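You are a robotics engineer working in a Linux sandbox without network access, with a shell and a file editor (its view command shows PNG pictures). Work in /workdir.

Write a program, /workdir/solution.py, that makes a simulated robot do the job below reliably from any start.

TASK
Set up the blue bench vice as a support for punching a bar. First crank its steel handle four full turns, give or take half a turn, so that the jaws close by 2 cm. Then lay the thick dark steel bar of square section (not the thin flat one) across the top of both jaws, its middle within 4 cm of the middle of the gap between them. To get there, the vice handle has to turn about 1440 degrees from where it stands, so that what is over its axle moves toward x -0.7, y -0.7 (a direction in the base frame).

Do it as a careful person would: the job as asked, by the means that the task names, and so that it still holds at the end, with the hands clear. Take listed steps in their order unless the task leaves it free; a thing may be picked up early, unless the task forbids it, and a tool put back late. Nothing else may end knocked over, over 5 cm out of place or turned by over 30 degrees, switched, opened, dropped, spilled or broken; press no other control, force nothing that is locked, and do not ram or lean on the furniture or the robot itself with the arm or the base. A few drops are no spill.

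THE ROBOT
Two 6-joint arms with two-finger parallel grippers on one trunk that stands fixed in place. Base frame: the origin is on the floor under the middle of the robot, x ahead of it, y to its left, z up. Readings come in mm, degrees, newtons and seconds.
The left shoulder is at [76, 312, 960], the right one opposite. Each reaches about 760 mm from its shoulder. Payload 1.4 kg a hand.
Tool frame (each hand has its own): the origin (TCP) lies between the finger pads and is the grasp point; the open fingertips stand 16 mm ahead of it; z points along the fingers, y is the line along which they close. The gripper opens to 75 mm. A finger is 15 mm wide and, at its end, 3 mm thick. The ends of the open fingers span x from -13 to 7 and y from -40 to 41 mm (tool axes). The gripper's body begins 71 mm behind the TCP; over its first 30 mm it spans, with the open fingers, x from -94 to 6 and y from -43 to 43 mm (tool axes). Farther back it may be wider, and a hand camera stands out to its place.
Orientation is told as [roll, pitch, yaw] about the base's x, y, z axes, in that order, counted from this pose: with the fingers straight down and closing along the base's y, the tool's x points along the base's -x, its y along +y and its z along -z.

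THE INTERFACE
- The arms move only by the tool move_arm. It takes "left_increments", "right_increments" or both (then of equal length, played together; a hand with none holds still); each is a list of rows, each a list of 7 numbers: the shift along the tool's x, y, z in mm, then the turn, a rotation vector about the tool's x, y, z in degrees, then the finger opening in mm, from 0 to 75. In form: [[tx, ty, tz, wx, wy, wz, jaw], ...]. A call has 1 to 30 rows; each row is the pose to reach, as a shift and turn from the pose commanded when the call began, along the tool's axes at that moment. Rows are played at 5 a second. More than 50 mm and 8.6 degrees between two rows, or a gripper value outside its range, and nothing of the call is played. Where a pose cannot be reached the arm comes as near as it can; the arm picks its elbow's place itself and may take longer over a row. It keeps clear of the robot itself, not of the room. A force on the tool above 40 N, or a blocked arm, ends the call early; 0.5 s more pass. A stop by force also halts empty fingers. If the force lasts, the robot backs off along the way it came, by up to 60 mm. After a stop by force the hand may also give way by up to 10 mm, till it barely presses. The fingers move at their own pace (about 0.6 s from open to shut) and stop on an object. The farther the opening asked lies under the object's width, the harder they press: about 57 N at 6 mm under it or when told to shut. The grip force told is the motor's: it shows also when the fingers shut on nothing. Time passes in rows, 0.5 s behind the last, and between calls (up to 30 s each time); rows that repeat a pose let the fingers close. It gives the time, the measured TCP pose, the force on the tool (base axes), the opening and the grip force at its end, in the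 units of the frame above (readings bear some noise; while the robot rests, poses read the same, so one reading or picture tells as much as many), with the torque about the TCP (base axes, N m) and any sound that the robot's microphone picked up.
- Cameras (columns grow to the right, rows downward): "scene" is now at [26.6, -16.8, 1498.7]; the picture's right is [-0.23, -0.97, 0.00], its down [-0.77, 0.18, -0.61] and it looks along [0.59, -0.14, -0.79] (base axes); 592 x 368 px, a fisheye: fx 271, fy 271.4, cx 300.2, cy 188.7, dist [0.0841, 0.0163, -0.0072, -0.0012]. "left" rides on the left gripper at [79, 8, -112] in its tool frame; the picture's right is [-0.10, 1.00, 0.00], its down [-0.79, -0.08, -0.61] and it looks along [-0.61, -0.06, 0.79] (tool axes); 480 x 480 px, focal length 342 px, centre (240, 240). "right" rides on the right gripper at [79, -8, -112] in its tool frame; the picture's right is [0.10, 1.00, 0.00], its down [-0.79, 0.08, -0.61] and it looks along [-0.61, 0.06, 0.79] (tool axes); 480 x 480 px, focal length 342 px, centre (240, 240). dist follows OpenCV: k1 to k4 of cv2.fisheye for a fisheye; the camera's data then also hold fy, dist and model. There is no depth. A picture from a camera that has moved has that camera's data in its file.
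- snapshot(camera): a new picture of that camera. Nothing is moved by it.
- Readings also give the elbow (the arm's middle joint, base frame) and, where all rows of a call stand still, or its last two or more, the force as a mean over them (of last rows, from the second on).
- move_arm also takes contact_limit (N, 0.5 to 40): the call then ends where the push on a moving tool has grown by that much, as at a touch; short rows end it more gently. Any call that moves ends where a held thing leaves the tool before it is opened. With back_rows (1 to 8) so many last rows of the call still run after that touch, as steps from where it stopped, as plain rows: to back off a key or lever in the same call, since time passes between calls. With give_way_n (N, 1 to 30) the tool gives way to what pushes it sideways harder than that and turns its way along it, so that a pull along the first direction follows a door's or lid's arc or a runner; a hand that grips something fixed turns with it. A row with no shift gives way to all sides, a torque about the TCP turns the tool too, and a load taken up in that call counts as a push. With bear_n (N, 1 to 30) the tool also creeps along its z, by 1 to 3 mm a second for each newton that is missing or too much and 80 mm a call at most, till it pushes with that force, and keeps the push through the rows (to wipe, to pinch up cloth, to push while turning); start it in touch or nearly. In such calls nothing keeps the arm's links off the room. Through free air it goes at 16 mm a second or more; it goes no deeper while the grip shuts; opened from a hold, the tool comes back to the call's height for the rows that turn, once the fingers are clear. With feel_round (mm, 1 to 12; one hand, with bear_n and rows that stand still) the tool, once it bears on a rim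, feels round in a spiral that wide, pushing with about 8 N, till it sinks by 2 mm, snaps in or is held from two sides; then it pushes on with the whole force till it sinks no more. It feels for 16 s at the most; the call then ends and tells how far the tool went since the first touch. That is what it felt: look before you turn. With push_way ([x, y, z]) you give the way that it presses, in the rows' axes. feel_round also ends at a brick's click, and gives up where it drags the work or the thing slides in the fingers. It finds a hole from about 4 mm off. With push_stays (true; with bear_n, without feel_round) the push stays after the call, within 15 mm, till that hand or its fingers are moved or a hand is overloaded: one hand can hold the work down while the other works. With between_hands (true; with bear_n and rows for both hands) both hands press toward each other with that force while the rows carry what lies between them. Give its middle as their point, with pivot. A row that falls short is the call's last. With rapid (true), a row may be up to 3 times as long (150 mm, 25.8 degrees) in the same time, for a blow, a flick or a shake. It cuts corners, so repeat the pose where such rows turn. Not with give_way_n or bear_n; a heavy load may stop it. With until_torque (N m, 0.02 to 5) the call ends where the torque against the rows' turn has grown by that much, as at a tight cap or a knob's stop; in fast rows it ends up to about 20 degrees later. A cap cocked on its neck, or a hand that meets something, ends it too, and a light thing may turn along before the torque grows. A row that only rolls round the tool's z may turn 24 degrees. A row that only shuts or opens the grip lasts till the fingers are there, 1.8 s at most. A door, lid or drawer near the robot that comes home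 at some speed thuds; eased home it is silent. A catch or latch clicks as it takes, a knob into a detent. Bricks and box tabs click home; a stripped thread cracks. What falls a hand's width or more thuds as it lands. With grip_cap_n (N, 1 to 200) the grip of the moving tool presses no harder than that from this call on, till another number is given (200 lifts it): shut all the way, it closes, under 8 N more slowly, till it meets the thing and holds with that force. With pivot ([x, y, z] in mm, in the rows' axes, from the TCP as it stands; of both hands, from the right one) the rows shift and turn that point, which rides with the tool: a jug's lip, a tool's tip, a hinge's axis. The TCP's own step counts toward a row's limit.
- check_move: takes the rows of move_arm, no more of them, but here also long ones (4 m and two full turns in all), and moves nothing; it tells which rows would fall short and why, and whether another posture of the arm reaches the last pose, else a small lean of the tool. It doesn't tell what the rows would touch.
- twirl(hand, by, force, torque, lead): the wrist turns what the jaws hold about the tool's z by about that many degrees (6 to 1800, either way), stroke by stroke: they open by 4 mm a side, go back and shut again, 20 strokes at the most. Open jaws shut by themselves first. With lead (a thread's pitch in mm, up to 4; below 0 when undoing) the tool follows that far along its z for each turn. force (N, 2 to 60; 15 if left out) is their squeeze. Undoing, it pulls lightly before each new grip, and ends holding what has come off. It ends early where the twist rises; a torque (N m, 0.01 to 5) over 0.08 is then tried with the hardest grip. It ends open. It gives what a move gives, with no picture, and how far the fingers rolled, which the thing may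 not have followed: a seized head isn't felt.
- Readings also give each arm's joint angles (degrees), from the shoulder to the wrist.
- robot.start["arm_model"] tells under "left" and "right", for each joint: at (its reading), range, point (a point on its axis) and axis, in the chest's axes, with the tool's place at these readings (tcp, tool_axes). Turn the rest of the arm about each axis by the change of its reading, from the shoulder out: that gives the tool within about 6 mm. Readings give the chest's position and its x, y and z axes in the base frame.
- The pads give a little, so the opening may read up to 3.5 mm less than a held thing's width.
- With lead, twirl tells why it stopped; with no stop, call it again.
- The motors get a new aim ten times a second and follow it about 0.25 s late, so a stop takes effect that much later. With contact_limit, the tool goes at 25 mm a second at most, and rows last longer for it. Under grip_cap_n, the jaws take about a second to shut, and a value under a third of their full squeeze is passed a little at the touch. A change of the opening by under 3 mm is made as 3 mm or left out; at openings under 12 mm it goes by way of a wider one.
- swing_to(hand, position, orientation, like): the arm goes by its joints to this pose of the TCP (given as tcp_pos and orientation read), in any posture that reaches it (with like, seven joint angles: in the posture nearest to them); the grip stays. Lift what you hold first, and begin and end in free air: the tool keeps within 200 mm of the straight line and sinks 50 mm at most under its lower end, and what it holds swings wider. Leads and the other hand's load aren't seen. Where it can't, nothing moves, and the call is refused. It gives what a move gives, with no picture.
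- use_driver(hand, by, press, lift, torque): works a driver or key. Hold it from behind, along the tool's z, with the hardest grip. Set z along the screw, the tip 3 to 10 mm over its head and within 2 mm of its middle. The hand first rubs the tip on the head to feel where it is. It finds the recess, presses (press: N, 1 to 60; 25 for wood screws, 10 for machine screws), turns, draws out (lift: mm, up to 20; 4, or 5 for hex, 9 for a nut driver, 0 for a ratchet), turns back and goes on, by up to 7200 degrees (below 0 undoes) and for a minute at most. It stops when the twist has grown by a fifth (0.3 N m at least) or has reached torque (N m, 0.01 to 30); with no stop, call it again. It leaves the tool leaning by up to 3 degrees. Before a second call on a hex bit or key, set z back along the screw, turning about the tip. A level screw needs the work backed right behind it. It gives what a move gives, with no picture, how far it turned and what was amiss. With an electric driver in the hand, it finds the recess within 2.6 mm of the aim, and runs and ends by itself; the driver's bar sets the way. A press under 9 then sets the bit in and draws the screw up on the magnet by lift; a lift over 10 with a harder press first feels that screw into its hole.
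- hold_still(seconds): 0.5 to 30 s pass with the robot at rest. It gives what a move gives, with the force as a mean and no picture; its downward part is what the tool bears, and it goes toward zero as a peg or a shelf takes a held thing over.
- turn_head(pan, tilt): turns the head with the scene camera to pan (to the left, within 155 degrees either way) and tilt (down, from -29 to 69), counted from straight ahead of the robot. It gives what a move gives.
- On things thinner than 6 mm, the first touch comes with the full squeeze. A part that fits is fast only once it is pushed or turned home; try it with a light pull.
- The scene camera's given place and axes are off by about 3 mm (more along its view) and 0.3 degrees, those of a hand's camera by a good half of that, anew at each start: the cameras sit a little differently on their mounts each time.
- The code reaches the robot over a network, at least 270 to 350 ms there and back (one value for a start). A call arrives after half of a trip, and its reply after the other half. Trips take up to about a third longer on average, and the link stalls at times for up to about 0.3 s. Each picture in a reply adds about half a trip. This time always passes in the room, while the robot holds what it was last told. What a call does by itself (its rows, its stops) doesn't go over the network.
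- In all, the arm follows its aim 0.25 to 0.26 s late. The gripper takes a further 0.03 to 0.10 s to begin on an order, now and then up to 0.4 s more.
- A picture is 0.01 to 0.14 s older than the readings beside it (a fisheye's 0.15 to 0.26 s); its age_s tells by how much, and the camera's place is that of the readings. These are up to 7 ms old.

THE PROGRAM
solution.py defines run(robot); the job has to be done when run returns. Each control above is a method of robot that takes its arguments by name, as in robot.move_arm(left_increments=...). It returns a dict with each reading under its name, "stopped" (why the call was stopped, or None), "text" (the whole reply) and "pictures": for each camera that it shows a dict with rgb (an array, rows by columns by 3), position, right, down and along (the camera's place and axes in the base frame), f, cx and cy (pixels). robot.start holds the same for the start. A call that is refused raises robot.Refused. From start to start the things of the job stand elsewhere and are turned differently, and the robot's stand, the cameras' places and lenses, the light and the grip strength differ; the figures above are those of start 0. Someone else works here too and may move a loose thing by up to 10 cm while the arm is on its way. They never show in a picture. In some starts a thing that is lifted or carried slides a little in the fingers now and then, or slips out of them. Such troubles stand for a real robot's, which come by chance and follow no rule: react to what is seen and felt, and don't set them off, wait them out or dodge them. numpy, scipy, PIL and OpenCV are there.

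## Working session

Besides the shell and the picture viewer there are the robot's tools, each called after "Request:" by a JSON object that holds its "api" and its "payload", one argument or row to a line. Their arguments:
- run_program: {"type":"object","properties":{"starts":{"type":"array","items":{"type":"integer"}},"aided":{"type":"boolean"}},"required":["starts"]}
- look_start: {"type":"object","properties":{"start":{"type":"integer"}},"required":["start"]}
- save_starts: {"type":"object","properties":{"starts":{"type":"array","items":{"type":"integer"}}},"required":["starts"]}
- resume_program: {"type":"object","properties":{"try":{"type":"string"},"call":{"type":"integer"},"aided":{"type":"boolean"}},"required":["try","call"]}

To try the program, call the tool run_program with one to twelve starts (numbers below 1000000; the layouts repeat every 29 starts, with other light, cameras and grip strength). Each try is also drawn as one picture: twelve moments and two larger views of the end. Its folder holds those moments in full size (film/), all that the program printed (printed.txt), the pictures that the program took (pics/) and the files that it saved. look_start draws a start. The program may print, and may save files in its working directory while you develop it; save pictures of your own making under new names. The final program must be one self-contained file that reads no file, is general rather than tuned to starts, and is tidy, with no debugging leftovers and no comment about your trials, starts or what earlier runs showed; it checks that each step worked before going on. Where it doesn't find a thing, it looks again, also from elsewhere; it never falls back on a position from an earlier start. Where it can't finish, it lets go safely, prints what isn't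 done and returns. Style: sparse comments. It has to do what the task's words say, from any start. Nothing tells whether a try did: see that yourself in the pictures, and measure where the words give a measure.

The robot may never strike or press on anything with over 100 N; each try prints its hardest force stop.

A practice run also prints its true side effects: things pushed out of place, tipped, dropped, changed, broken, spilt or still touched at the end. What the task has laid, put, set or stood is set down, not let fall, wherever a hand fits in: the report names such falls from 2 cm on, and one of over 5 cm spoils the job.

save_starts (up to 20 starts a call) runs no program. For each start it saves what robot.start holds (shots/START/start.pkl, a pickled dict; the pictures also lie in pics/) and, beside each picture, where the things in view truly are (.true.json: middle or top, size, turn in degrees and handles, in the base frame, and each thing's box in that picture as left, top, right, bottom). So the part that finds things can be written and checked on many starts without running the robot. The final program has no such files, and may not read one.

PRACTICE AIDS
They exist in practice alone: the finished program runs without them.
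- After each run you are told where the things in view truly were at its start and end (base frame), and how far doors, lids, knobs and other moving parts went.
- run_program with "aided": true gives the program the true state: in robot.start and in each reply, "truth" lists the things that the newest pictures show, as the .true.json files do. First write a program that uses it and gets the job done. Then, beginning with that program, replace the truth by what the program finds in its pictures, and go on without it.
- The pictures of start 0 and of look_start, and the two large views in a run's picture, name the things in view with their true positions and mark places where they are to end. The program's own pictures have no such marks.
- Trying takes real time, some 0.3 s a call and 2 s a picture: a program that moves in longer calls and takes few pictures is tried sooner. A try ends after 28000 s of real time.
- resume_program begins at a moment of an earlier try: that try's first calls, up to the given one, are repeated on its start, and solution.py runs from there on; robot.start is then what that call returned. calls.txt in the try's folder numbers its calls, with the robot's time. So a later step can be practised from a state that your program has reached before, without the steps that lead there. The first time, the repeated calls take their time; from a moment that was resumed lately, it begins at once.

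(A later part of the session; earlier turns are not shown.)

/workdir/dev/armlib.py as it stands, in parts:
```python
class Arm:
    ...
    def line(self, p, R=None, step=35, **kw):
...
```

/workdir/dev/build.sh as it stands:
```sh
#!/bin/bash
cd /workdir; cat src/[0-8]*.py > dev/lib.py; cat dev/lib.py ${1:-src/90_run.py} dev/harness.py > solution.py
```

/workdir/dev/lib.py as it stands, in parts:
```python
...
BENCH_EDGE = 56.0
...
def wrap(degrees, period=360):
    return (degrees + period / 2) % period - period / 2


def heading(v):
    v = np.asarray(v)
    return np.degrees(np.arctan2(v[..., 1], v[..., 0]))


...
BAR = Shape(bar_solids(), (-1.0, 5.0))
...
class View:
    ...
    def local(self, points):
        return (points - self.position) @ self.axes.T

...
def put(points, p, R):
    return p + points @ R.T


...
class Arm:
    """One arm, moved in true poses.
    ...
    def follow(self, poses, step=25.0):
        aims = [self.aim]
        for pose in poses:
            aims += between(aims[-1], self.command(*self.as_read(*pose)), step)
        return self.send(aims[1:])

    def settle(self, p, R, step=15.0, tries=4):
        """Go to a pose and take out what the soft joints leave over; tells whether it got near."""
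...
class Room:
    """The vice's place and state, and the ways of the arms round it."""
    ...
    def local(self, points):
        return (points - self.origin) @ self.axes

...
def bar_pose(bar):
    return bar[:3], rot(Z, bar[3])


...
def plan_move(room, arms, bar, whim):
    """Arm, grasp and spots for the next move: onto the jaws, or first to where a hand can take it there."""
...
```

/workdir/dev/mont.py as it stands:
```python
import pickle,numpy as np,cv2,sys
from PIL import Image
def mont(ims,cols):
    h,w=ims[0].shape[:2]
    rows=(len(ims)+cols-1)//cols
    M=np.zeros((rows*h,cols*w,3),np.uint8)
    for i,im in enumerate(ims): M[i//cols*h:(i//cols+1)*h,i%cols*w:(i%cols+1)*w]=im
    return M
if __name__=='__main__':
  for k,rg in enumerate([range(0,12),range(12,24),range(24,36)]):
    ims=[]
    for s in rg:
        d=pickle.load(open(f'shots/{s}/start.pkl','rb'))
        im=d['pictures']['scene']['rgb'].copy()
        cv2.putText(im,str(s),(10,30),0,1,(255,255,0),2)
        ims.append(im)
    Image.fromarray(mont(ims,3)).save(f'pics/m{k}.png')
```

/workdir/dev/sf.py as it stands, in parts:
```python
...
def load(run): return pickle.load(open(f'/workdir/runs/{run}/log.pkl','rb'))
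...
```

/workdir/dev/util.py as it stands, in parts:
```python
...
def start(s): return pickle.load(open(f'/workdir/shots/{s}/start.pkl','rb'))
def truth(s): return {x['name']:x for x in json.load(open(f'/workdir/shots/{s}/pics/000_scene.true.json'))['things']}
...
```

```bash
cd /workdir && cat src/50_crank.py src/90_run.py dev/harness.py
```

```text
# ---- the handle ----

CRANK_RADIUS = 57.0
FINGER_LAG = 10.0
CRANK_POINT = np.array([-2.0, 0.0, 8.0])
FINGER_FORWARD = np.c_[-Z, Y, X] @ rot(Y, -15)


def degrees_off(a, b):
    return np.degrees(np.arccos((a @ b).clip(-1, 1)))


def crank_stance(room, arms):
    """The arm and hand axes that can circle the axle with the shut fingers most nearly along it."""
    pitch, yaw, roll = grid(np.arange(0, 41, 2.5), range(-45, 46, 5), range(-180, 180, 15))
    R = room.axes @ rot(Z, yaw) @ rot(Y, pitch) @ rot(X, roll) @ FINGER_FORWARD
    slant = degrees_off(R @ FINGER_FORWARD[0], room.axes[:, 0])
    depth, phase = np.c_[grid((-10, TURNS * LEAD + 5), range(0, 360, 45)), [(-40, -40), (100, 170)]]
    ring = room.world(np.outer(ROD_X + depth, X) + rot(X, phase) @ Y * (CRANK_RADIUS + 10))
    options = []
    for arm in arms:
        q, margin = arm.reach(ring - (R @ CRANK_POINT)[:, None], R[:, None])
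        cost = (slant / 12) ** 2 + short_of(-slant, -20, 4) + strain(margin.min(1)) + short_of(R[:, 2] @ arm.mount[1], 50, 50)
        best = np.argsort(cost)[:300]
        space = room.clearance(arm, q[best][:, depth < 0], 0, skip=4).min(1)
        cost = cost[best] + np.where(space < 5, np.inf, short_of(space, 30, 10))
        options.append((cost.min(), arm, R[best[cost.argmin()]]))
    cost, arm, R = min(options, key=lambda option: option[0])
    if np.isinf(cost):
        raise Trouble("neither arm can reach round the vice's handle")
    return arm, R


class Crank:
    """Turns the T-handle by pushing one of its ends round with the shut fingertips."""

    def __init__(self, room, arms):
        self.room = room
        self.arm, self.R = crank_stance(room, arms)

    def at(self, depth, phase, radius=CRANK_RADIUS):
        """The pose with the fingertips `depth` beyond the rod's middle, `phase` round from its left."""
        point = rot(X, phase) @ [ROD_X + self.room.travel + depth, radius, 0]
        return self.room.world(point) - self.R @ CRANK_POINT, self.R

    def marks(self, jaws):
        """The handle's ends and the corners of the jaws' tops that lie at these x."""
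        room = self.room
        ends = rot(X, room.angle + np.array([0, 180])) @ [ROD_X + room.travel, 75, 0]
        return room.world(np.r_[ends, [(room.travel, 0, -20)], grid(jaws, (-48, 48), (JAW_TOP,)).T])

    def gauge(self):
        """The jaw's travel and the handle's angle, seen aslant from above."""
        def extra(p, R, line):
            return (((degrees_off(line, room.axes[:, 0]) - 58) / 8) ** 2 + short_of(degrees_off(line, Z), 130, 8)
                    + (degrees_off(R[..., 2], self.R[:, 2]) / 40) ** 2 + (degrees_off(R[..., 0], self.R[:, 0]) / 40) ** 2)

        room, arm, seen = self.room, self.arm, []
        pitch, yaw, roll = grid(range(0, 51, 10), range(-30, 31, 15), range(-45, 46, 15))
        R = room.axes @ rot(Z, yaw) @ rot(Y, pitch) @ room.axes.T @ self.R @ rot(Z, roll)
        for pose in room.viewpoints(arm, R, self.marks((room.travel + 18, room.travel + MOVING_FACE, 108)), extra):
            room.go(arm, *pose)
            fit = room.sight(arm, arm.look(), 1.0, doubt=8.0)
            if not fit:
                continue
            for travel, angle in seen:
                if abs(fit.x[6] - travel) < 1.0 and abs(wrap(fit.x[7] - angle, 180)) < 8:
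                    return (travel + fit.x[6]) / 2, angle
            seen.append(fit.x[6:])
        if not seen:
            raise Trouble("the hand camera doesn't make out the vice")
        travels, angles = np.transpose(seen)
        return np.median(travels), min(angles, key=lambda angle: abs(wrap(angles - angle, 180)).sum())

    def engage(self, way):
        """Put the fingertips into the handle's sweep behind one of its ends; gives that end's phase."""
        room, arm = self.room, self.arm
        phase = 135 + wrap(room.angle - way * 45 - 135, 180)
        near = self.at(-35, phase)[0]
        for pose in room.viewpoints(arm, self.R[None], self.marks((room.travel + 18,)),
                                    lambda p, R, line: (np.linalg.norm(p - near, axis=1) / 70) ** 2, (170, 200, 230)):
            room.go(arm, *pose)
            if room.sight(arm, arm.look(), 0.7):
                break
        room.go(arm, *self.at(-50, phase))
        arm.settle(*self.at(-35, phase))
        arm.follow([self.at(2, phase)], 10)
        return phase + way * 45

    def push(self, by):
        """Push the handle on by that many degrees; tells whether the fingers bore on it all the way."""
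        room, arm, axes, way = self.room, self.arm, self.room.axes, np.sign(by)
        end, start, sag = self.engage(way), room.angle, arm.sag.copy()
        phase, goal = end - way * 45, end + by - way * FINGER_LAG
        give = arm.kin.give(arm.reach(*self.at(0, 0, 0))[0])[0]
        stiffness = 2 / np.trace((axes.T @ give @ axes)[1:, 1:])
        force, stalls, slack, firm = np.array([0.0, 1.0, 2.0 * way]), 0, 0, True
        while firm and way * (goal - phase) > 4:
            target = phase + way * min(30, abs(goal - phase))
            phases = np.linspace(phase, target, 4)[1:]
            leads = give @ axes @ rot(X, phases) @ force
            free = arm.follow([(self.at(3, step)[0] + lead, self.R) for step, lead in zip(phases, leads)], 40)
            p, R = arm.pose
            tip = room.local(p + R @ CRANK_POINT)
            reached = target + wrap(heading(tip[1:]) - target)
            miss = np.array([ROD_X + room.travel + 3 - tip[0], CRANK_RADIUS - np.hypot(*tip[1:]),
                             np.radians(target - reached) * CRANK_RADIUS])
            force[1:] = (force[1:] + 0.5 * stiffness * miss[1:]).clip(-9, 9)
            arm.sag = (arm.sag + axes @ rot(X, reached) @ (miss * [0.4, 0.15, 0.15])).clip(sag - 15, sag + 15)
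            stalls = stalls + 1 if way * (reached - phase) < 0.25 * abs(target - phase) else 0
            slack = slack + 1 if way * force[2] < 0.5 else 0
            firm = free and stalls <= 3 and slack <= 3 and abs(miss[0]) < 14 and abs(miss[1]) < 22
            phase = reached
            angle = start + way * max(way * (phase - end) + FINGER_LAG, 0)
            room.travel, room.angle = room.travel + (angle - room.angle) * LEAD / 360, angle
            TRACE(room, miss, force)
        arm.sag = sag
        arm.follow([self.at(0, phase - way * 15), self.at(-32, phase - way * 15), self.at(-55, 130, 50)], 12)
        return firm

    def turn(self, by):
        """Turn the handle until the count and the jaw's travel both show that many degrees."""
        room = self.room
        self.arm.jaw = 0.0
        room.travel, room.angle = first_travel, first_angle = self.gauge()
        for _ in range(10):
            left = first_angle + by - room.angle
            if abs(left) < 25:
                return
            firm = self.push(left)
            travel, angle = self.gauge()
            room.angle += wrap(angle - room.angle, 180)
            lost = room.angle - first_angle - (travel - first_travel) * 360 / LEAD
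            if abs(lost) > (135 if firm else 90):
                room.angle -= 180 * round(lost / 180)
            room.travel = first_travel + (room.angle - first_angle) * LEAD / 360
        if abs(first_angle + by - room.angle) > 120:
            raise Trouble("the handle has turned %.0f of %.0f degrees" % (room.angle - first_angle, by))


# ---- the job ----

class Job:
    def __init__(self, robot):
        self.robot, self.room = robot, None
        self.arms = [Arm(robot, side) for side in ("left", "right")]

    def park(self, arm, out=60.0):
        arm.forget()
        goal = arm.parked(out)
        if abs(goal - arm.q).max() < 8:
            return
        for _ in range(3):
            risen = np.r_[arm.q[0], goal[1:-1], arm.q[-1]]
            if arm.swing(self.room.route(arm, goal) if self.room else [risen, goal]):
                return
            p, R = arm.pose
            arm.follow([(p + 40 * Z - 30 * R[:, 2], R)])

    def views(self):
        """Pictures of the bench from the head, then from the hands."""
        for out, pan, tilt in ((60, 0, 55), (60, -20, 60), (80, 20, 50), (40, 0, 45)):
            for arm in self.arms:
                self.park(arm, out)
            self.robot.turn_head(pan=pan, tilt=tilt)
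            yield self.robot.snapshot(camera="scene")["pictures"]["scene"]
        for arm in self.arms:
            for out in (10, -30):
                self.park(arm, out)
                yield self.robot.snapshot(camera=arm.side)["pictures"][arm.side]
            self.park(arm)

    def search(self, find, what):
        for picture in self.views():
            found = find(overhead(picture))
            if found is not None:
                for arm in self.arms:
                    self.park(arm)
                return found
        raise Trouble("%s isn't to be seen" % what)

    def crank(self):
        self.room = Room(*self.search(find_vice, "the vice").x)
        Crank(self.room, self.arms).turn(360 * TURNS)

    def lay_bar(self):
        room, chance, failures = self.room, np.random.default_rng(0), 0
        for moves_left in range(10, -1, -1):
            bar = self.search(lambda view: find_bar(view, room), "the bar")
            if is_laid(room, bar):
                return
            if not moves_left:
                raise Trouble("the bar doesn't lie across the middle of the jaws")
            room.topped = False
            arm, grasp, hold, spots = plan_move(room, self.arms, bar, lambda n: failures * chance.random(n))
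            carry = Carry(room, arm)
            try:
                if carry.move(bar, grasp, hold, spots):
                    return self.park(arm)
            except Trouble as trouble:
                print("Trying again:", trouble)
                failures += 1
                carry.give_up()


def run(robot):
    job = Job(robot)
    undone = "the handle isn't cranked and the bar isn't laid"
    try:
        job.crank()
        undone = "the bar isn't laid"
        job.lay_bar()
        print("Done: the jaws are closed by %d turns and the bar lies across them." % TURNS)
    except (Trouble, robot.Refused) as trouble:
        print("Not done: %s (%s)." % (undone, trouble))
        for arm in job.arms:
            if arm.held is not None:
                Carry(job.room, arm).give_up()
            job.park(arm)

import pickle
np.set_printoptions(precision=1, suppress=True, linewidth=200)
LOG=[]; TRUTH={}; FITS=[]; OUT=open('trace.txt','w'); STATE={}
def say(*a): print('[%d]'%STATE.get('n',0),*a,file=OUT); OUT.flush()
class Proxy:
    def __init__(self,robot): self._r=robot; self.start=robot.start; self.Refused=robot.Refused; self.n=0
    def __getattr__(self,name):
        def call(**kw):
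            r=getattr(self._r,name)(**kw); self.n+=1; STATE['n']=self.n
            for t in r.get('truth',[]): TRUTH[t['name']]=t
            LOG.append((name,kw,r))
            extra=[l for l in r['text'].split('\n') if not l.startswith(('time','left_','right_','chest','head pan','taken','left joints allow','right joints allow','stops so'))]
            if extra: print('NOTE call',self.n,' | '.join(extra)[:200]); say('NOTE',' | '.join(extra)[:300])
            return r
        return call
def now():
    b=TRUTH.get('square steel bar')
    return [TRUTH[k]['now'] for k in ('vice handle','vice jaw') if k in TRUTH]+([b['centre'],b['yaw'],b['tilt']] if b else [])
MISS=[]
def TRACE(c,miss,force): MISS.append(np.r_[c.angle,miss,force[1:],(now() or [0])[0]])
TRACE2=say
def wrapm(cls,name,after):
    f=getattr(cls,name)
    def g(self,*a,**k):
        r=f(self,*a,**k); after(self,r,*a,**k); return r
    setattr(cls,name,g)
def SHOW(tag,fit):
    if fit is None: say(tag,'NONE'); return
    say(tag,'#%d'%len(FITS),fit.x,'e%.2f c%.2f s%.2f sc%.2f'%(fit.edges,fit.contrast,fit.seen,fit.score),now())
    v=fit.view; FITS.append((tag,len(LOG),v.rgb,v.axes,v.position,v.f,v.centre,v.clear>0.5,v.local(fit.place(fit.x)),fit.shape is VICE))
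_retried=Fit.retried
def retried(s,c): STATE['fit']=_retried(s,c); return STATE['fit']
Fit.retried=retried
wrapm(Room,'sight',lambda s,r,*a,**k:SHOW('vice' if r else 'vice REJECTED',STATE['fit']))
_fv=find_vice
def find_vice(v): r=_fv(v); SHOW('head vice',r); return r
_pm=plan_move
def plan_move(room,*a):
    r=_pm(room,*a); say('plan',r[0].side,'hold',r[2][0],'lean %.0f'%np.degrees(np.arcsin(r[2][1][0,2])),'q',*r[0].reach(*r[1]),'to',room.local(r[3][0][0][:3]),'%.0f'%(r[3][0][0][3]-room.yaw)); return r
wrapm(Crank,'__init__',lambda s,r,*a:say('stance',s.arm.side,100*s.room.axes.T@s.R@FINGER_FORWARD[0],100*s.room.axes.T@s.R@X))
wrapm(Arm,'settle',lambda s,r,p,R,*a,**k:say('settle',r,'miss',p-s.pose[0],rotvec(R@s.pose[1].T),'sag',s.sag,s.droop,'err',s.shift,rotvec(s.twist)))
wrapm(Arm,'grip',lambda s,r,j:say('grip',j,s.opening,s.pose[0]))
def pushed(s,r,*a):
    M=np.array(MISS[2:] or [np.zeros(7)]); say('push',r,'n',len(MISS),'angle %.0f'%s.room.angle,'miss min',M[:,1:4].min(0),'max',M[:,1:4].max(0),'force',M[:,4:6].min(0),M[:,4:6].max(0),now())
    if not r: say('\n',np.array(MISS[-6:]))
    LOG.append(('miss',None,list(MISS))); MISS.clear()
wrapm(Crank,'push',pushed)
_run=run
def run(robot):
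    try: _run(Proxy(robot))
    finally: pickle.dump((robot.start,LOG,FITS),open('log.pkl','wb'))
```

```bash
cd /workdir && cat src/60_bar.py
```

```text
# ---- the bar ----

BAR_ON_BENCH = BENCH_Z + BAR_SIDE / 2
BAR_ON_JAWS = BENCH_Z + AXLE_HEIGHT + JAW_TOP + BAR_SIDE / 2
GRIP_POINT = np.array([-3.0, 0.0, 7.0])
WIDE_OPEN = 46.0
LAID_WITHIN = 24.0


def gap_middle(room, along=0.0):
    """Where the bar's middle belongs, as (x, y, z, yaw)."""
    middle = room.world([(MOVING_FACE + room.travel + FIXED_FACE) / 2 + along, 0, 0])
    return np.r_[middle[:2], BAR_ON_JAWS, room.yaw]


def jaw_spots(room):
    return [(gap_middle(room, along), (along / 6) ** 2) for along in (0, -10)]


def bench_spots(room):
    """Places near the bench's front edge, where a hand can lean far without its camera touching."""
    return [(np.r_[room.world([BENCH_EDGE + 72, aside, 0])[:2], BAR_ON_BENCH, room.yaw + yaw], 0.0)
            for aside, yaw in product((-170, -230, -290), (-25, 0, 25))]


def bar_pose(bar):
    return bar[:3], rot(Z, bar[3])


def holds():
    """Poses of the hand in the bar's axes, with the fingertips just over its underside, and their costs."""
    lean, offset = grid(range(-25, 61, 5), (-24, -12, 0, 12))
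    R = rot(Y, -lean) @ DOWN
    p = np.outer(offset, X) - R @ GRIP_POINT
    p[:, 2] = 1.5 - BAR_SIDE / 2 - np.minimum(R[:, 2] @ [5, 0, 16], R[:, 2] @ [-11, 0, 16])
    end_out_of_view = short_of(lean - offset, 15, 7)
    return p, R, (offset / 12) ** 2 + (lean / 40) ** 2 + end_out_of_view


def backed(p, R):
    """The pose from which the hand comes down on the bar."""
    return p + 22 * Z - 28 * R[..., 2], R


def hand_poses(room, arm, bar, hold_p, hold_R, picking, pitches=(0,)):
    """For each hold, the best pose of the hand on a bar lying there, and what it costs."""
    rolls, yaws = ((-12, 0, 12), (-20, -10, 0, 10, 20)) if picking else ((-6, 0, 6), (-12, -6, 0, 6, 12))
    flip, yaw, roll, pitch = grid((0, 180), yaws, rolls, pitches)
    B = rot(Z, bar[3] + flip + yaw) @ rot(X, roll) @ rot(Y, pitch)
    rise = abs(np.sin(np.radians(roll))) * (WIDE_OPEN / 2 - 6 if picking else BAR_SIDE / 2)
    p, R = bar[:3] + np.outer(rise, Z) + apply(B, hold_p[:, None]), B @ hold_R[:, None]
    q, margin = arm.reach(p, R)
    margin = np.minimum(margin, arm.reach(*backed(p, R))[1] + 3)
    cost = strain(margin) + short_of(margin, 28, 8)
    cost += (yaw / (12 if picking else 7)) ** 2 + (roll / (7 if picking else 4)) ** 2 + (pitch / 3) ** 2
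    cost = room.cramp(arm, q, cost, 24, jaw=WIDE_OPEN, skip=2 if arm.held is None else 7)
    best = np.arange(len(p)), cost.argmin(1)
    return p[best], R[best], cost[best]


def plan_move(room, arms, bar, whim):
    """Arm, grasp and spots for the next move: onto the jaws, or first to where a hand can take it there."""
    hold_p, hold_R, awkward = holds()
    awkward = awkward + whim(len(awkward))

    def costs(arm, spot, picking):
        return hand_poses(room, arm, spot, hold_p, hold_R, picking)[2]

    laying = {arm: np.min([costs(arm, spot, False) + extra for spot, extra in jaw_spots(room)], 0) for arm in arms}
    ends = [(jaw_spots(room), laying)]
    for spot, _ in bench_spots(room):
        rest = min((awkward + costs(arm, spot, True) + laying[arm]).min() for arm in arms)
        if np.isfinite(rest):
            ends.append(([(spot, 0.0)], {arm: costs(arm, spot, False) + rest + 3 for arm in arms}))
    options = []
    for arm in arms:
        p, R, picking = hand_poses(room, arm, bar, hold_p, hold_R, True)
        for spots, ending in ends:
            cost = awkward + picking + ending[arm]
            k = cost.argmin()
            options.append((cost[k], arm, (p[k], R[k]), (hold_p[k], hold_R[k]), spots))
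    cost, *move = min(options, key=lambda option: option[0])
    if np.isinf(cost):
        raise Trouble("no hand can take the bar from where it lies")
    return move


def inverse_pose(p, R):
    return -R.T @ p, R.T


def find_bar(view, room):
    """The bar as (x, y, z, yaw), on the jaws or on the bench."""
    middle = gap_middle(room)[[0, 1, 3]]
    guesses = [middle + room.axes @ [0, aside, yaw] for aside, yaw in product((-36, -12, 12, 36), range(-42, 43, 6))]
    on_jaws = fit_level(view, BAR_EDGES, BAR_ON_JAWS, guesses, 12)
    on_bench = fit_level(view, BAR, BAR_ON_BENCH, dark_strips(view, room), 12)
    SHOW("head bar", on_jaws)
    SHOW("head bar", on_bench)
    found = [(fit.edges - least, np.r_[fit.x[:2], z, fit.x[2]])
             for fit, z, least, contrast in ((on_jaws, BAR_ON_JAWS, 0.56, 0.0), (on_bench, BAR_ON_BENCH, 0.61, 0.6))
             if fit and fit.edges > least and fit.seen > 0.8 and fit.contrast >= contrast]
    return max(found, key=lambda entry: entry[0], default=(0, None))[1]


def is_laid(room, bar):
    miss = bar - gap_middle(room)
    return np.linalg.norm(miss[:3]) < LAID_WITHIN and abs(wrap(miss[3], 180)) < 22


class Carry:
    """One move of the bar by one hand."""

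    def __init__(self, room, arm):
        self.room, self.arm, self.taken = room, arm, arm.held

    def move(self, bar, grasp, hold, spots):
        """Take the bar to the best of the spots; tells whether it is then seen to lie right on the jaws."""
        arm, to_jaws = self.arm, spots[0][0][2] == BAR_ON_JAWS
        arm.jaw, self.taken = WIDE_OPEN, inverse_pose(*hold)
        if to_jaws:
            if not any(self.room.sight(arm, view, 1.0) for view in self.jaw_views(self.landing(spots, self.taken))):
                raise Trouble("the hand camera doesn't make out the jaws")
            bearings = arm.shift, arm.twist
        if not self.pick(bar, grasp):
            spots, to_jaws = bench_spots(self.room), False
        if to_jaws:
            arm.shift, arm.twist = bearings
        bar = self.lay(spots)
        return to_jaws and self.inspect(bar)

    def jaw_views(self, near):
        """Pictures of the jaws from poses close to this one."""
        room, arm = self.room, self.arm
        pitch, yaw = grid(range(-20, 21, 10), range(-30, 31, 15))
        marks = np.r_[grid((room.travel + 18, 108), (-48, 48), (JAW_TOP - 45, JAW_TOP)).T,
                      grid((0, BAR_LENGTH), (0,), (JAW_TOP + BAR_SIDE,)).T]

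        def extra(p, R, line):
            return ((np.linalg.norm(p - near[0], axis=1) / 120) ** 2 + (degrees_off(R[..., 2], near[1][:, 2]) / 20) ** 2
                    + short_of(degrees_off(line, Z), 120, 10))

        tilted = rot(Z, yaw) @ near[1] @ rot(Y, pitch)
        for pose in room.viewpoints(arm, tilted, room.world(marks), extra, (200, 250, 300))[:3]:
            room.go(arm, *pose)
            yield arm.look()

    def sight(self, view, bar, slack):
        """Fit the hand's place and the lying bar's to a hand picture; gives the bar's."""
        def place(x):
            return put(BAR.corners, *level_pose(x, bar[2]))

        shape = BAR if bar[2] == BAR_ON_BENCH else BAR_EDGES
        fit = fit_hand(view, shape, place, *self.arm.pose, bar[[0, 1, 3]], (6, 6, 4), slack)
        fit = fit.retried(np.outer((-12, 12), np.r_[np.zeros(6), rot(Z, bar[3])[:2, 0], 0]))
        SHOW("bar", fit)
        if fit.edges < 0.6 or fit.seen < 0.4 or np.linalg.norm(fit.x[6:8] - bar[:2]) > 16:
            return None
        self.arm.adopt(fit)
        return np.r_[fit.x[6:8], bar[2], fit.x[8]]

    def holding(self):
        return BAR_SIDE - 6 < self.arm.opening < BAR_SIDE + 4

    def check_hold(self):
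        """Make sure that the bar is in the hand, and see how it sits there."""
        if not self.holding():
            raise Trouble("the bar isn't held by its sides")
        p, R = self.taken

        def pose(x):
            Q = R @ turned(x[:3]) @ R.T
            return GRIP_POINT + Q @ (p + R @ x[3:] - GRIP_POINT), Q @ R

        fit = Fit(self.arm.look(), BAR_EDGES, lambda x: put(BAR.corners, *pose(x)), np.zeros(6), np.zeros(6),
                  (1.5, 5, 1.5, 8, 2, 3), (6, 4, 3, 2, 1.5, 1, 1))
        fit = fit.retried([(0, tilt, 0, along, 0, 0) for tilt, along in product((-12, -6, 0, 6, 12), (-12, 0, 12))])
        SHOW("hold", fit)
        if fit.edges > 0.7:
            self.arm.held = pose(fit.x)

    def pick(self, bar, grasp):
        """Lift the bar; tells whether the fingers got a deep grip on it."""
        room, arm = self.room, self.arm
        middle, axes = bar_pose(bar)
        relative = axes.T @ (grasp[0] - middle), axes.T @ grasp[1]

        def grasp_at(bar):
            middle, axes = bar_pose(bar)
            return middle + axes @ relative[0], axes @ relative[1]

        def extra(p, R, line):
            return ((np.linalg.norm(p - grasp[0], axis=1) / 90) ** 2 + (degrees_off(R[..., 2], grasp[1][:, 2]) / 20) ** 2
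                    + short_of(degrees_off(line, Z), 125, 10))

        tilted = grasp[1] @ rot(Y, np.array([-30, -20, -10, 0, 10, 20]))
        for pose in room.viewpoints(arm, tilted, put(BAR.corners, middle, axes), extra)[:2]:
            room.go(arm, *pose)
            seen = self.sight(arm.look(), bar, 1.0)
            if seen is not None:
                break
        else:
            raise Trouble("the bar is no longer where it was seen")
        room.go(arm, *backed(*grasp_at(seen)))
        arm.settle(*backed(*grasp_at(seen)))
        bar = self.sight(arm.look(), seen, 0.5)
        if bar is None:
            raise Trouble("the bar is no longer under the hand")
        p, R = grasp_at(bar)
        arm.settle(*backed(p, R))
        sag, droop = arm.sag, arm.droop
        down = arm.settle(p, R, 8, tries=2)
        arm.sag, arm.droop, short = sag, droop, arm.pose[0][2] - p[2]
        if not down:
            raise Trouble("the fingers didn't get down beside the bar")
        arm.grip(0.0)
        if not self.holding():
            raise Trouble("the fingers didn't close on the bar's sides")
        self.taken = self.taken[0] - max(short - 3, 0) * R[2], self.taken[1]
        arm.held, arm.load = self.taken, BAR_WEIGHT
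        p, R = arm.pose
        arm.follow([(p + 50 * Z, R)], 8)
        self.check_hold()
        return short < 10

    def landing(self, spots, held):
        """The hand's pose that lays the bar, sitting so in the fingers, on the best of the spots."""
        hold_p, hold_R = inverse_pose(*held)
        options = []
        for spot, extra in spots:
            p, R, cost = hand_poses(self.room, self.arm, spot, hold_p[None], hold_R[None], False, range(-12, 13, 3))
            options.append((cost[0] + extra, p[0], R[0]))
        cost, p, R = min(options, key=lambda option: option[0])
        if np.isinf(cost):
            raise Trouble("the bar can't be laid flat as it sits in the hand")
        return p, R

    def lay(self, spots):
        """Set the bar down on the best of the spots and let go; gives where it should now lie."""
        room, arm, z = self.room, self.arm, spots[0][0][2]
        p, R = self.landing(spots, arm.held)
        room.go(arm, p + 45 * Z, R)
        self.check_hold()
        p, R = self.landing(spots, arm.held)
        if not arm.settle(p + 24 * Z, R, 10):
            raise Trouble("the bar didn't get over its place")
        if not self.lower(p, R, 22 if z == BAR_ON_JAWS else 60):
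            arm.follow([(p + 40 * Z, R)], 8)
            raise Trouble("nothing bears the bar where it should lie")
        middle, along = put(arm.held[0], *arm.pose), arm.pose[1] @ arm.held[1] @ X
        self.let_go()
        room.topped = z == BAR_ON_JAWS
        return np.r_[middle[:2], z, heading(along)]

    def lower(self, p, R, deepest):
        """Lower the hand to this pose and on below it; tells whether something then bears the bar."""
        arm = self.arm
        arm.follow([(p, R)], 6)
        arm.load = -1.0
        for depth in range(0, deepest + 40, 12):
            height = arm.pose[0][2]
            arm.follow([(p - depth * Z, R)], 5)
            TRACE2("down", depth, arm.pose[0] - p)
            if arm.pose[0][2] < p[2] - deepest or arm.opening < 8:
                break
            if height - arm.pose[0][2] < 3:
                return True
        arm.load = BAR_WEIGHT * (arm.opening > 8)
        return False

    def let_go(self):
        arm = self.arm
        arm.held, arm.load = None, 0.0
        p, R = arm.pose
        arm.follow([(p, R)], 8)
        arm.grip(WIDE_OPEN)
        arm.follow([(p + 30 * Z - 10 * R[:, 2], R), (p + 45 * Z - 30 * R[:, 2], R)], 10)

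    def inspect(self, bar):
        """Measure the laid bar against the vice in one picture; tells whether it lies right."""
        room, arm = self.room, self.arm
        for view in self.jaw_views(arm.pose):
            seen = self.sight(view, bar, 0.7)
            if seen is None:
                continue
            outline = put(put(BAR.corners, *bar_pose(seen)), *inverse_pose(*arm.pose))
            view.hide(outline)
            if room.sight(arm, view, 1.0):
                outline = put(outline, *arm.pose)
                TRACE2("inspect", outline.mean(0), heading(outline[1] - outline[0]), outline[1][2] - outline[0][2])
                return is_laid(room, np.r_[outline.mean(0), heading(outline[1] - outline[0])])
        return False

    def give_up(self):
        """Leave the hand empty and clear, with the bar set down on the bench if it is still held."""
        arm = self.arm
        for _ in range(2):
            if arm.held is not None and self.holding():
                with suppress(Trouble):
                    self.lay(bench_spots(self.room))
                    return
        if arm.held is not None and arm.opening > 8:
            self.lower(*arm.pose, 250)
        self.let_go()
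```

```bash
cd /workdir && ls runs/012_start48 && cat runs/012_start48/printed.txt | tail; python - <<'E'
import pickle,numpy as np
np.set_printoptions(precision=1,suppress=True,linewidth=200)
s,L,F=pickle.load(open('runs/012_start48/log.pkl','rb'))
L=[l for l in L if l[0]!='miss']
for i in list(range(79,88))+list(range(100,106))+list(range(133,138)):
    n,kw,r=L[i]
    print(i+1,n,len(kw.get('left_increments',[])),r.get('time'),r.get('left_tcp_pos'),r.get('left_force'),r.get('left_ft_torque'),r.get('stopped'))
print(L[83][2]['text'])
print(np.array(L[83][1]['left_increments']))
E
cat dev/sumup.py
```

```text
calls.txt
film
film.png
log.pkl
pics
printed.txt
solution.py
trace.txt
NOTE call 84 stopped in row 6 (left hand): the force on the tool passed its limit at 40 N (the readings are from after the stop); the commanded pose is now the measured one
Trying again: the fingers didn't get down beside the bar
Done: the jaws are closed by 4 turns and the bar lies across them.
80 move_arm 1 164.7 [633.9, 12.6, 806.8] [0.2, -0.5, 1.5] [0.01, 0.04, 0.07] None
81 snapshot 0 None None None None None
82 move_arm 1 166.6 [634.2, 14.3, 805.8] [-5.7, 2.4, 1.9] [0.01, -0.05, 0.04] None
83 move_arm 1 167.7 [635.8, 13.5, 808.4] [-7.0, 2.8, 1.2] [0.01, -0.08, 0.02] None
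84 move_arm 6 170.1 [657.4, 2.9, 786.2] [2.6, -1.2, -0.5] [0.08, 0.07, 0.01] stopped in row 6 (left hand): the force on the tool passed its limit at 40 N (the readings are from after the stop); the commanded pose is now the measured one
85 move_arm 1 171.2 [657.5, 2.9, 786.2] [2.1, -1.3, 0.4] [0.05, 0.08, 0.01] None
86 move_arm 2 172.5 [657.5, 2.9, 786.2] [1.3, -0.7, 0.1] [0.03, 0.08, 0.04] None
87 move_arm 8 175.0 [638.1, 13.2, 841.6] [8.4, -3.8, -0.7] [0.02, -0.06, 0.05] None
88 move_arm 23 180.8 [163.3, 481.7, 1071.3] [2.2, 0.3, 2.4] [0.05, -0.02, 0.06] None
101 move_arm 1 204.5 [637.1, 14.5, 810.9] [-12.1, 5.3, 2.1] [0.02, -0.11, 0.05] None
102 move_arm 6 206.6 [660.9, 2.9, 784.8] [-13.7, 5.4, 5.4] [0.06, -0.07, 0.05] None
103 move_arm 2 207.9 [660.7, 1.3, 784.4] [-7.3, 3.2, 7.5] [0.15, -0.05, 0.08] None
104 move_arm 2 209.4 [661.9, 0.4, 784.8] [-4.6, 2.7, 6.6] [0.2, 0.13, -0.02] None
105 move_arm 17 213.7 [654.7, 7.1, 807.0] [10.7, -4.7, -9.4] [0.03, 0.07, 0.03] None
106 snapshot 0 None None None None None
134 move_arm 1 267.5 [563.5, 1.0, 815.9] [6.0, -2.8, -0.2] [0.07, 0.07, 0.08] None
135 move_arm 6 269.6 [577.8, -12.5, 781.0] [-7.4, 3.8, 2.5] [0.0, 0.05, -0.05] None
136 move_arm 2 271.0 [578.6, -16.5, 776.4] [-4.3, 2.5, 1.7] [-0.01, 0.05, -0.05] None
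137 move_arm 2 272.6 [578.4, -17.1, 776.2] [-7.2, 4.2, 3.0] [-0.11, -0.24, 0.01] None
138 move_arm 14 276.3 [575.0, -13.4, 815.2] [-2.1, 1.1, -8.4] [0.01, -0.05, -0.02] None
time: 170.1
left_tcp_pos: [657.4, 2.9, 786.2]
left_orientation: [0.6, -50.7, -33.9]
left_force: [2.6, -1.2, -0.5]
left_ft_torque: [0.08, 0.07, 0.01]
left_opening: 45.8
left_grasp_force: 0.0
left_joint angles: [25.3, 70.6, 0.0, 50.4, 8.5, 83.9, -5.5]
left_elbow: [303.0, 185.0, 1048.0]
right_tcp_pos: [163.7, -482.7, 1070.0]
right_orientation: [-0.2, -24.7, -60.1]
right_force: [0.0, -0.6, -0.3]
right_ft_torque: [-0.01, 0.0, -0.02]
right_opening: 75.0
right_grasp_force: 0.0
right_joint angles: [-60.3, -22.4, 0.0, 102.2, 75.6, 90.2, -0.2]
right_elbow: [20.0, -230.0, 1204.0]
left joints allow a turn about the tool's z of: [110.0, -120.0]
chest position: [-0.2, 0.2, 960.3]
chest axes: [[1.0, 0.0, 0.0], [0.0, 1.0, 0.0], [0.0, 0.0, 1.0]]
head pan, tilt: [-0.1, 55.1]
stops so far: 1, the hardest at 40 N
stopped in row 6 (left hand): the force on the tool passed its limit at 40 N (the readings are from after the stop); the commanded pose is now the measured one
[[ 2.7  0.2  7.1  0.  -0.   0.  46. ]
 [ 5.4  0.3 14.1  0.  -0.   0.  46. ]
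 [ 8.1  0.5 21.2  0.   0.   0.  46. ]
 [10.8  0.6 28.3  0.   0.   0.  46. ]
 [13.5  0.8 35.3  0.   0.   0.  46. ]
 [16.2  0.9 42.4  0.   0.   0.  46. ]]
import sys,glob,re
for a in sys.argv[1:]:
    for r in sorted(glob.glob('/workdir/runs/'+a)):
        T=open(r+'/trace.txt').read().split('\n'); o=[]
        for l in T:
            m=re.search(r' e(0\.\d+)',l)
            if ' plan ' in l: o.append('PLAN %s lean%s'%(l.split()[2][0],l.split('lean')[1].split()[0]))
            elif 'REJECTED' in l: o.append('vREJ'+m[1][1:])
            elif '] vice' in l: o.append('v'+m[1][1:])
            elif 'head vice' in l: o.append('HV'+(m[1][1:] if m else '-'))
            elif 'head bar' in l: o.append('H'+(m[1][1:] if m else '-'))
            elif '] bar' in l: o.append('b'+m[1][1:])
            elif '] hold' in l: o.append('h'+m[1][1:])
            elif '] push' in l: o.append('push'+l.split()[2][0])
            elif 'settle False' in l: o.append('SETTLE!')
            elif 'NOTE' in l: o.append('NOTE!')
            elif 'inspect' in l: o.append('I'+l.split('inspect')[1].split(']')[0]+']')
        print(r.split('/')[-1][4:],' '.join(o))
```

```bash
cd /workdir && cat dev/t_plan.py dev/util.py dev/sf.py; ls runs | tr '\n' ' '; ls shots | tr '\n' ' '
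```

```text
from lib import *
from util import *
import time,sys
class Rb:
    def __init__(s,d): s.start=d
for s in range(29):
    d=start(s); T=truth(s); h=T['vice handle']; room=Room(*h['pivot'][:2],heading(h['axis']))
    arms=[Arm(Rb(d),x) for x in ('left','right')]; t0=time.time()
    arm,R=crank_stance(room,arms)
    out='%2d %s %s %s |'%(s,arm.side[0],np.round(100*room.axes.T@R@FINGER_FORWARD[0]),np.round(100*room.axes.T@R@X))
    b=T['square steel bar']; bar=np.r_[b['centre'],b['yaw']]; room.travel=20
    for k in range(2):
        try: arm,grasp,hold,spots=plan_move(room,arms,bar,np.zeros)
        except Trouble as e: out+=str(e); break
        q,m=arm.reach(*grasp); rel=rot(Z,bar[3]).T@grasp[1]@hold[1].T
        out+=' %s lean %d off %d m %d sl %d/%d cl %d -> %s %d |'%(arm.side[0],np.degrees(np.arcsin(hold[1][0,2])).round(),(hold[0]+hold[1]@GRIP_POINT)[0].round(),m,wrap(heading(rel[:,0]),180).round(),np.degrees(np.arcsin(rel[2,1])).round(),room.clearance(arm,q,56,2),room.local(spots[0][0][:3])[:2].round(),spots[0][0][3]-room.yaw)
        bar=spots[0][0]
        if bar[2]>800: break
    print(out,'%.1fs'%(time.time()-t0))
import pickle,json,numpy as np,cv2
from PIL import Image
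from mont import mont
np.set_printoptions(precision=1,suppress=True,linewidth=200)
def start(s): return pickle.load(open(f'/workdir/shots/{s}/start.pkl','rb'))
def truth(s): return {x['name']:x for x in json.load(open(f'/workdir/shots/{s}/pics/000_scene.true.json'))['things']}
def draw(view,shape,V,size=360,box=None,tag=''):
    _,uv,_=shape.outline(V,view,2)
    if box is None:
        c=(uv.min(0)+uv.max(0))/2; w=int((uv.max(0)-uv.min(0)).max()*1.3+10); box=(c[0]-w/2,c[1]-w/2,w)
    x,y,w=box; k=size/w
    im=(255*(view.rgb/255.)**0.75*(0.7+0.3*view.clear[...,None])).astype(np.uint8)
    im=cv2.warpAffine(im,np.array([[k,0,-k*x],[0,k,-k*y]]),(size,size),flags=cv2.INTER_CUBIC)
    for u in (uv-(x,y))*k:
        if np.abs(u).max()<5000: cv2.circle(im,(int(round(u[0])),int(round(u[1]))),0,(255,0,0),-1)
    cv2.putText(im,tag,(5,18),0,0.5,(255,255,0),1)
    return im
def save(ims,cols,name='v'): Image.fromarray(mont(ims,cols)).save(f'/workdir/pics/{name}.png')
from lib import *
from util import *
import sys
def load(run): return pickle.load(open(f'/workdir/runs/{run}/log.pkl','rb'))
if __name__=='__main__':
    ims=[]
    for a in sys.argv[1:]:
        run,_,sel=a.partition(':'); S,L,F=load(run)
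        for k in ([int(x) for x in sel.split(',')] if sel else range(len(F))):
            tag,n,rgb,axes,pos,f,c,clear,V,isv=F[k]; v=View(rgb,axes,pos,f,c,clear)
            ims.append(draw(v,VICE if isv else BAR,V,380,(0,0,480) if rgb.shape[0]==480 else None,f'{run} {k} {tag}'))
    save(ims,4)
002_start1 004_start0 005_start0 006_start0 007_start0 008_start10 008_start2 008_start23 008_start27 009_start0 009_start10 009_start23 010_start30 010_start32 010_start34 010_start36 010_start39 010_start41 010_start43 010_start45 010_start48 010_start50 010_start52 010_start54 011_start31 011_start33 011_start35 011_start37 011_start38 011_start39 011_start40 011_start42 011_start43 011_start48 011_start52 011_start56 012_start48 0 1 10 11 12 13 14 15 16 17 18 19 2 20 21 22 23 24 25 26 27 28 29 3 30 31 32 33 34 35 36 37 38 39 4 5 6 7 8 9 
```

View /workdir/runs/012_start48/film.png

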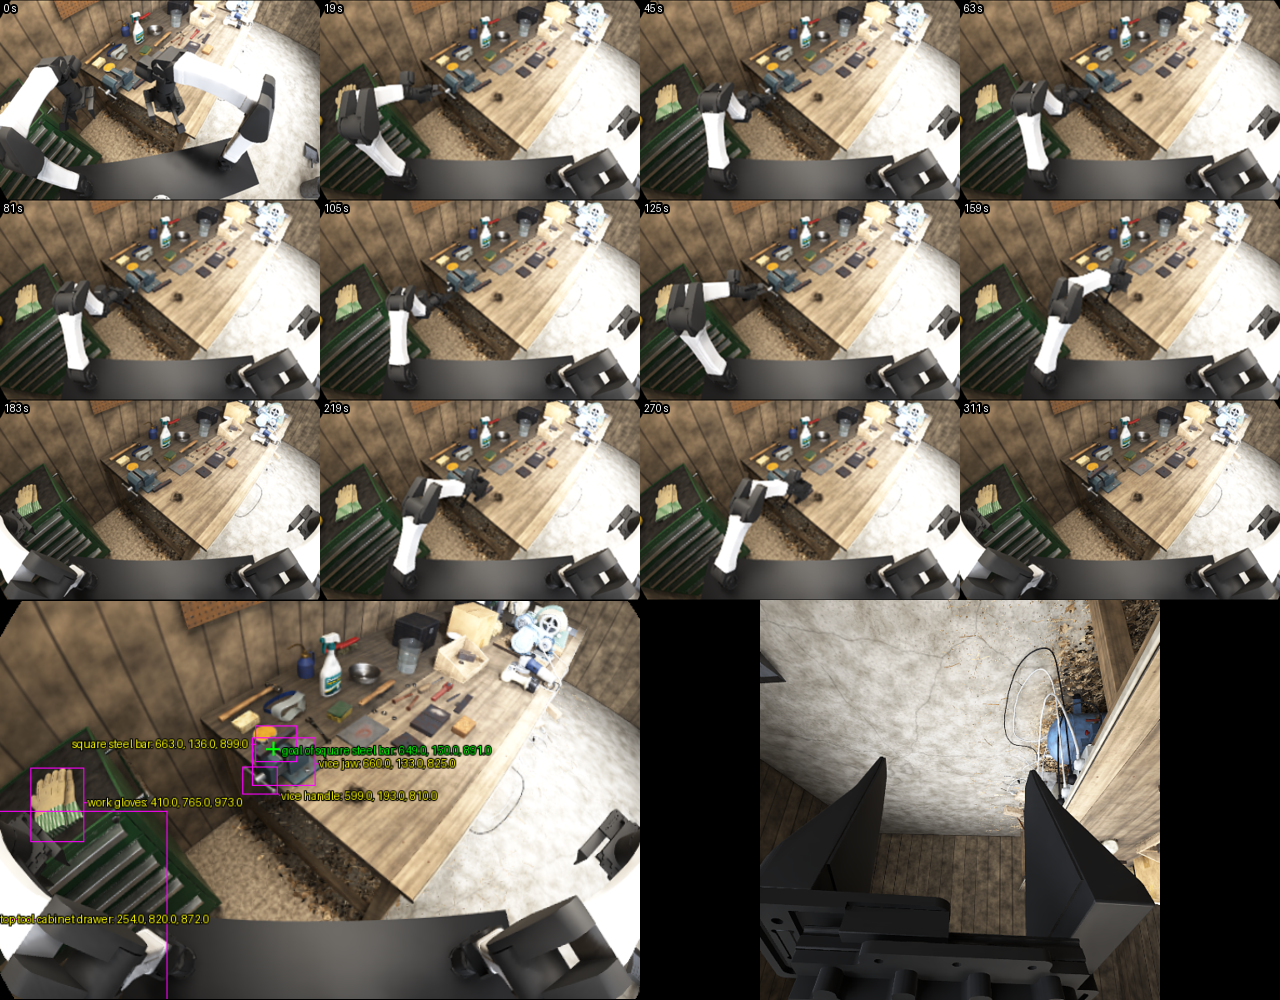

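```bash
cd /workdir && python - <<'E'
import re
p='src/60_bar.py'; s=open(p).read()
s=s.replace("down = arm.settle(p, R, 8, tries=2)","down = arm.settle(p, R, 3.5, tries=2)")
s=s.replace("arm.follow([(p, R)], 6)\n        arm.load = -1.0","arm.follow([(p, R)], 4)\n        arm.load = -1.0")
s=s.replace("arm.follow([(p - depth * Z, R)], 5)","arm.follow([(p - depth * Z, R)], 4)")
open(p,'w').write(s)
E
bash dev/build.sh; cat > dev/t_shift.py <<'E'
from lib import *
from util import *
import time,sys
class Rb:
    def __init__(s,d): s.start=d
rng=np.random.default_rng(1); bad=0;n=0
for s in range(int(sys.argv[1]),29,2):
    d=start(s); T=truth(s); h=T['vice handle']; room=Room(*h['pivot'][:2],heading(h['axis']))
    arms=[Arm(Rb(d),x) for x in ('left','right')]
    b=T['square steel bar']; bar0=np.r_[b['centre'],b['yaw']]; room.travel=20
    out='%2d %s %d|'%(s,room.local(bar0[:3])[:2].round(),wrap(bar0[3]-room.yaw,180))
    for a in range(0,360,45):
        bar=bar0+np.r_[100*np.cos(np.radians(a)),100*np.sin(np.radians(a)),0,0]
        c=room.local(put(BAR.corners,*bar_pose(bar))); line=np.linspace(c[:4].mean(0)-(c[1]-c[0])/2,c[:4].mean(0)+(c[1]-c[0])/2,20)
        if c[:,0].min()<BENCH_EDGE-10 or ((line[:,0]<220)&(abs(line[:,1])<86)).any(): out+='  -  '; continue
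        n+=1
        try: arm,grasp,hold,spots=plan_move(room,arms,bar,np.zeros); out+=' %s%d%s '%(arm.side[0],np.degrees(np.arcsin(hold[1][0,2])).round(),'' if spots[0][0][2]>800 else 's')
        except Trouble as e: out+=' XXX%s'%bar[:2].round(); bad+=1
    print(out,flush=True)
print(bad,n)
E
cd dev; (python t_shift.py 0 > /tmp/a.txt & python t_shift.py 1 > /tmp/b.txt; wait); cat /tmp/a.txt /tmp/b.txt
```

```text
 0 [ 180. -260.] -73| r30s  r30s  r15s  l40  l40  r15s  r15s  r20s 
 2 [ 228. -136.] 74| r40s   -    -    -   l40  r15s  r15s  r35s 
 4 [ 211. -150.] -81| r40s   -    -    -   r15s  r15s  r15s  r35s 
 6 [  99. -256.] -44| r30s   -    -    -    -    -   l40  r15s 
 8 [ 127. -147.] 27|  -    -    -    -    -   l35  l45  r25s 
10 [  98. -213.] 67|  -    -    -    -   r-20  r15  r25   -  
12 [ 156. -227.] -47| r20s   -    -    -    -   l30  r15s  r15s 
14 [ 154. -278.] 16| r15   -    -    -   l60s  r0  r15  r15 
16 [ 193. -207.] 30| r40s  r40s  l50   -   l50  r15s  r20s  r35s 
18 [ 234. -255.] -18| r40s  r40s  l40  l35  l40  r15s  r20s  r25s 
20 [ 195. -270.] 49| r30s  r30s  l50   -   l55  r15s  r15s  r25s 
22 [ 201. -242.] -80| r40s   -   r25s  r15s  r15s  r15s  r15s  r35s 
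24 [ 248. -251.] -22| r45s  r45s  l55  l50  l50  r15s  r30s  r40s 
26 [ 127. -235.] -20| l35  l25   -    -    -   l25  l35  l40 
28 [ 136. -140.] 29|  -    -    -    -    -   l25  l40  l40 
0 81
 1 [ 122. -137.] 18|  -    -    -    -    -   l40  l45  r40s 
 3 [ 148. -132.] -20|  -    -    -    -    -   l40  r40s  r40s 
 5 [ 172. -200.] -8| r40s  l45   -    -    -   l40  r15s  r40s 
 7 [ 153. -276.] 15| r30s  l50   -    -    -   l55  r15s  r15s 
 9 [ 165. -296.] -68| r35s  r25s  r15s   -   l50  r15s  r15s  r20s 
11 [ 210. -269.] -33| r40s  r35s  l55   -   l50  r15s  r15s  r25s 
13 [ 233. -389.] 45| r20s  r15s  l45  l45  r15s  r15s  r20s  r35s 
15 [ 234. -275.] 16| r30s  r25s  l50  l45  l60  r15s  r20s  r25s 
17 [ 148. -135.] 33|  -    -    -    -    -   l40  r20s  r40s 
19 [189. -97.] -7|  -    -    -    -    -   l45  r40s  XXX[734. -79.]
21 [ 226. -298.] -32| r15s  r15s  l40  l40  l40  r15s  r15s  r25s 
23 [ 170. -279.] 33| r35s  r30s   -    -    -   r15s  r15s  r25s 
25 [ 156. -265.] -86| r25s  r20s  l40   -   l40  r15s  r15s  r15s 
27 [ 154. -269.] 0| l20  l15  l15   -    -    -   l15  l15 
1 77
```

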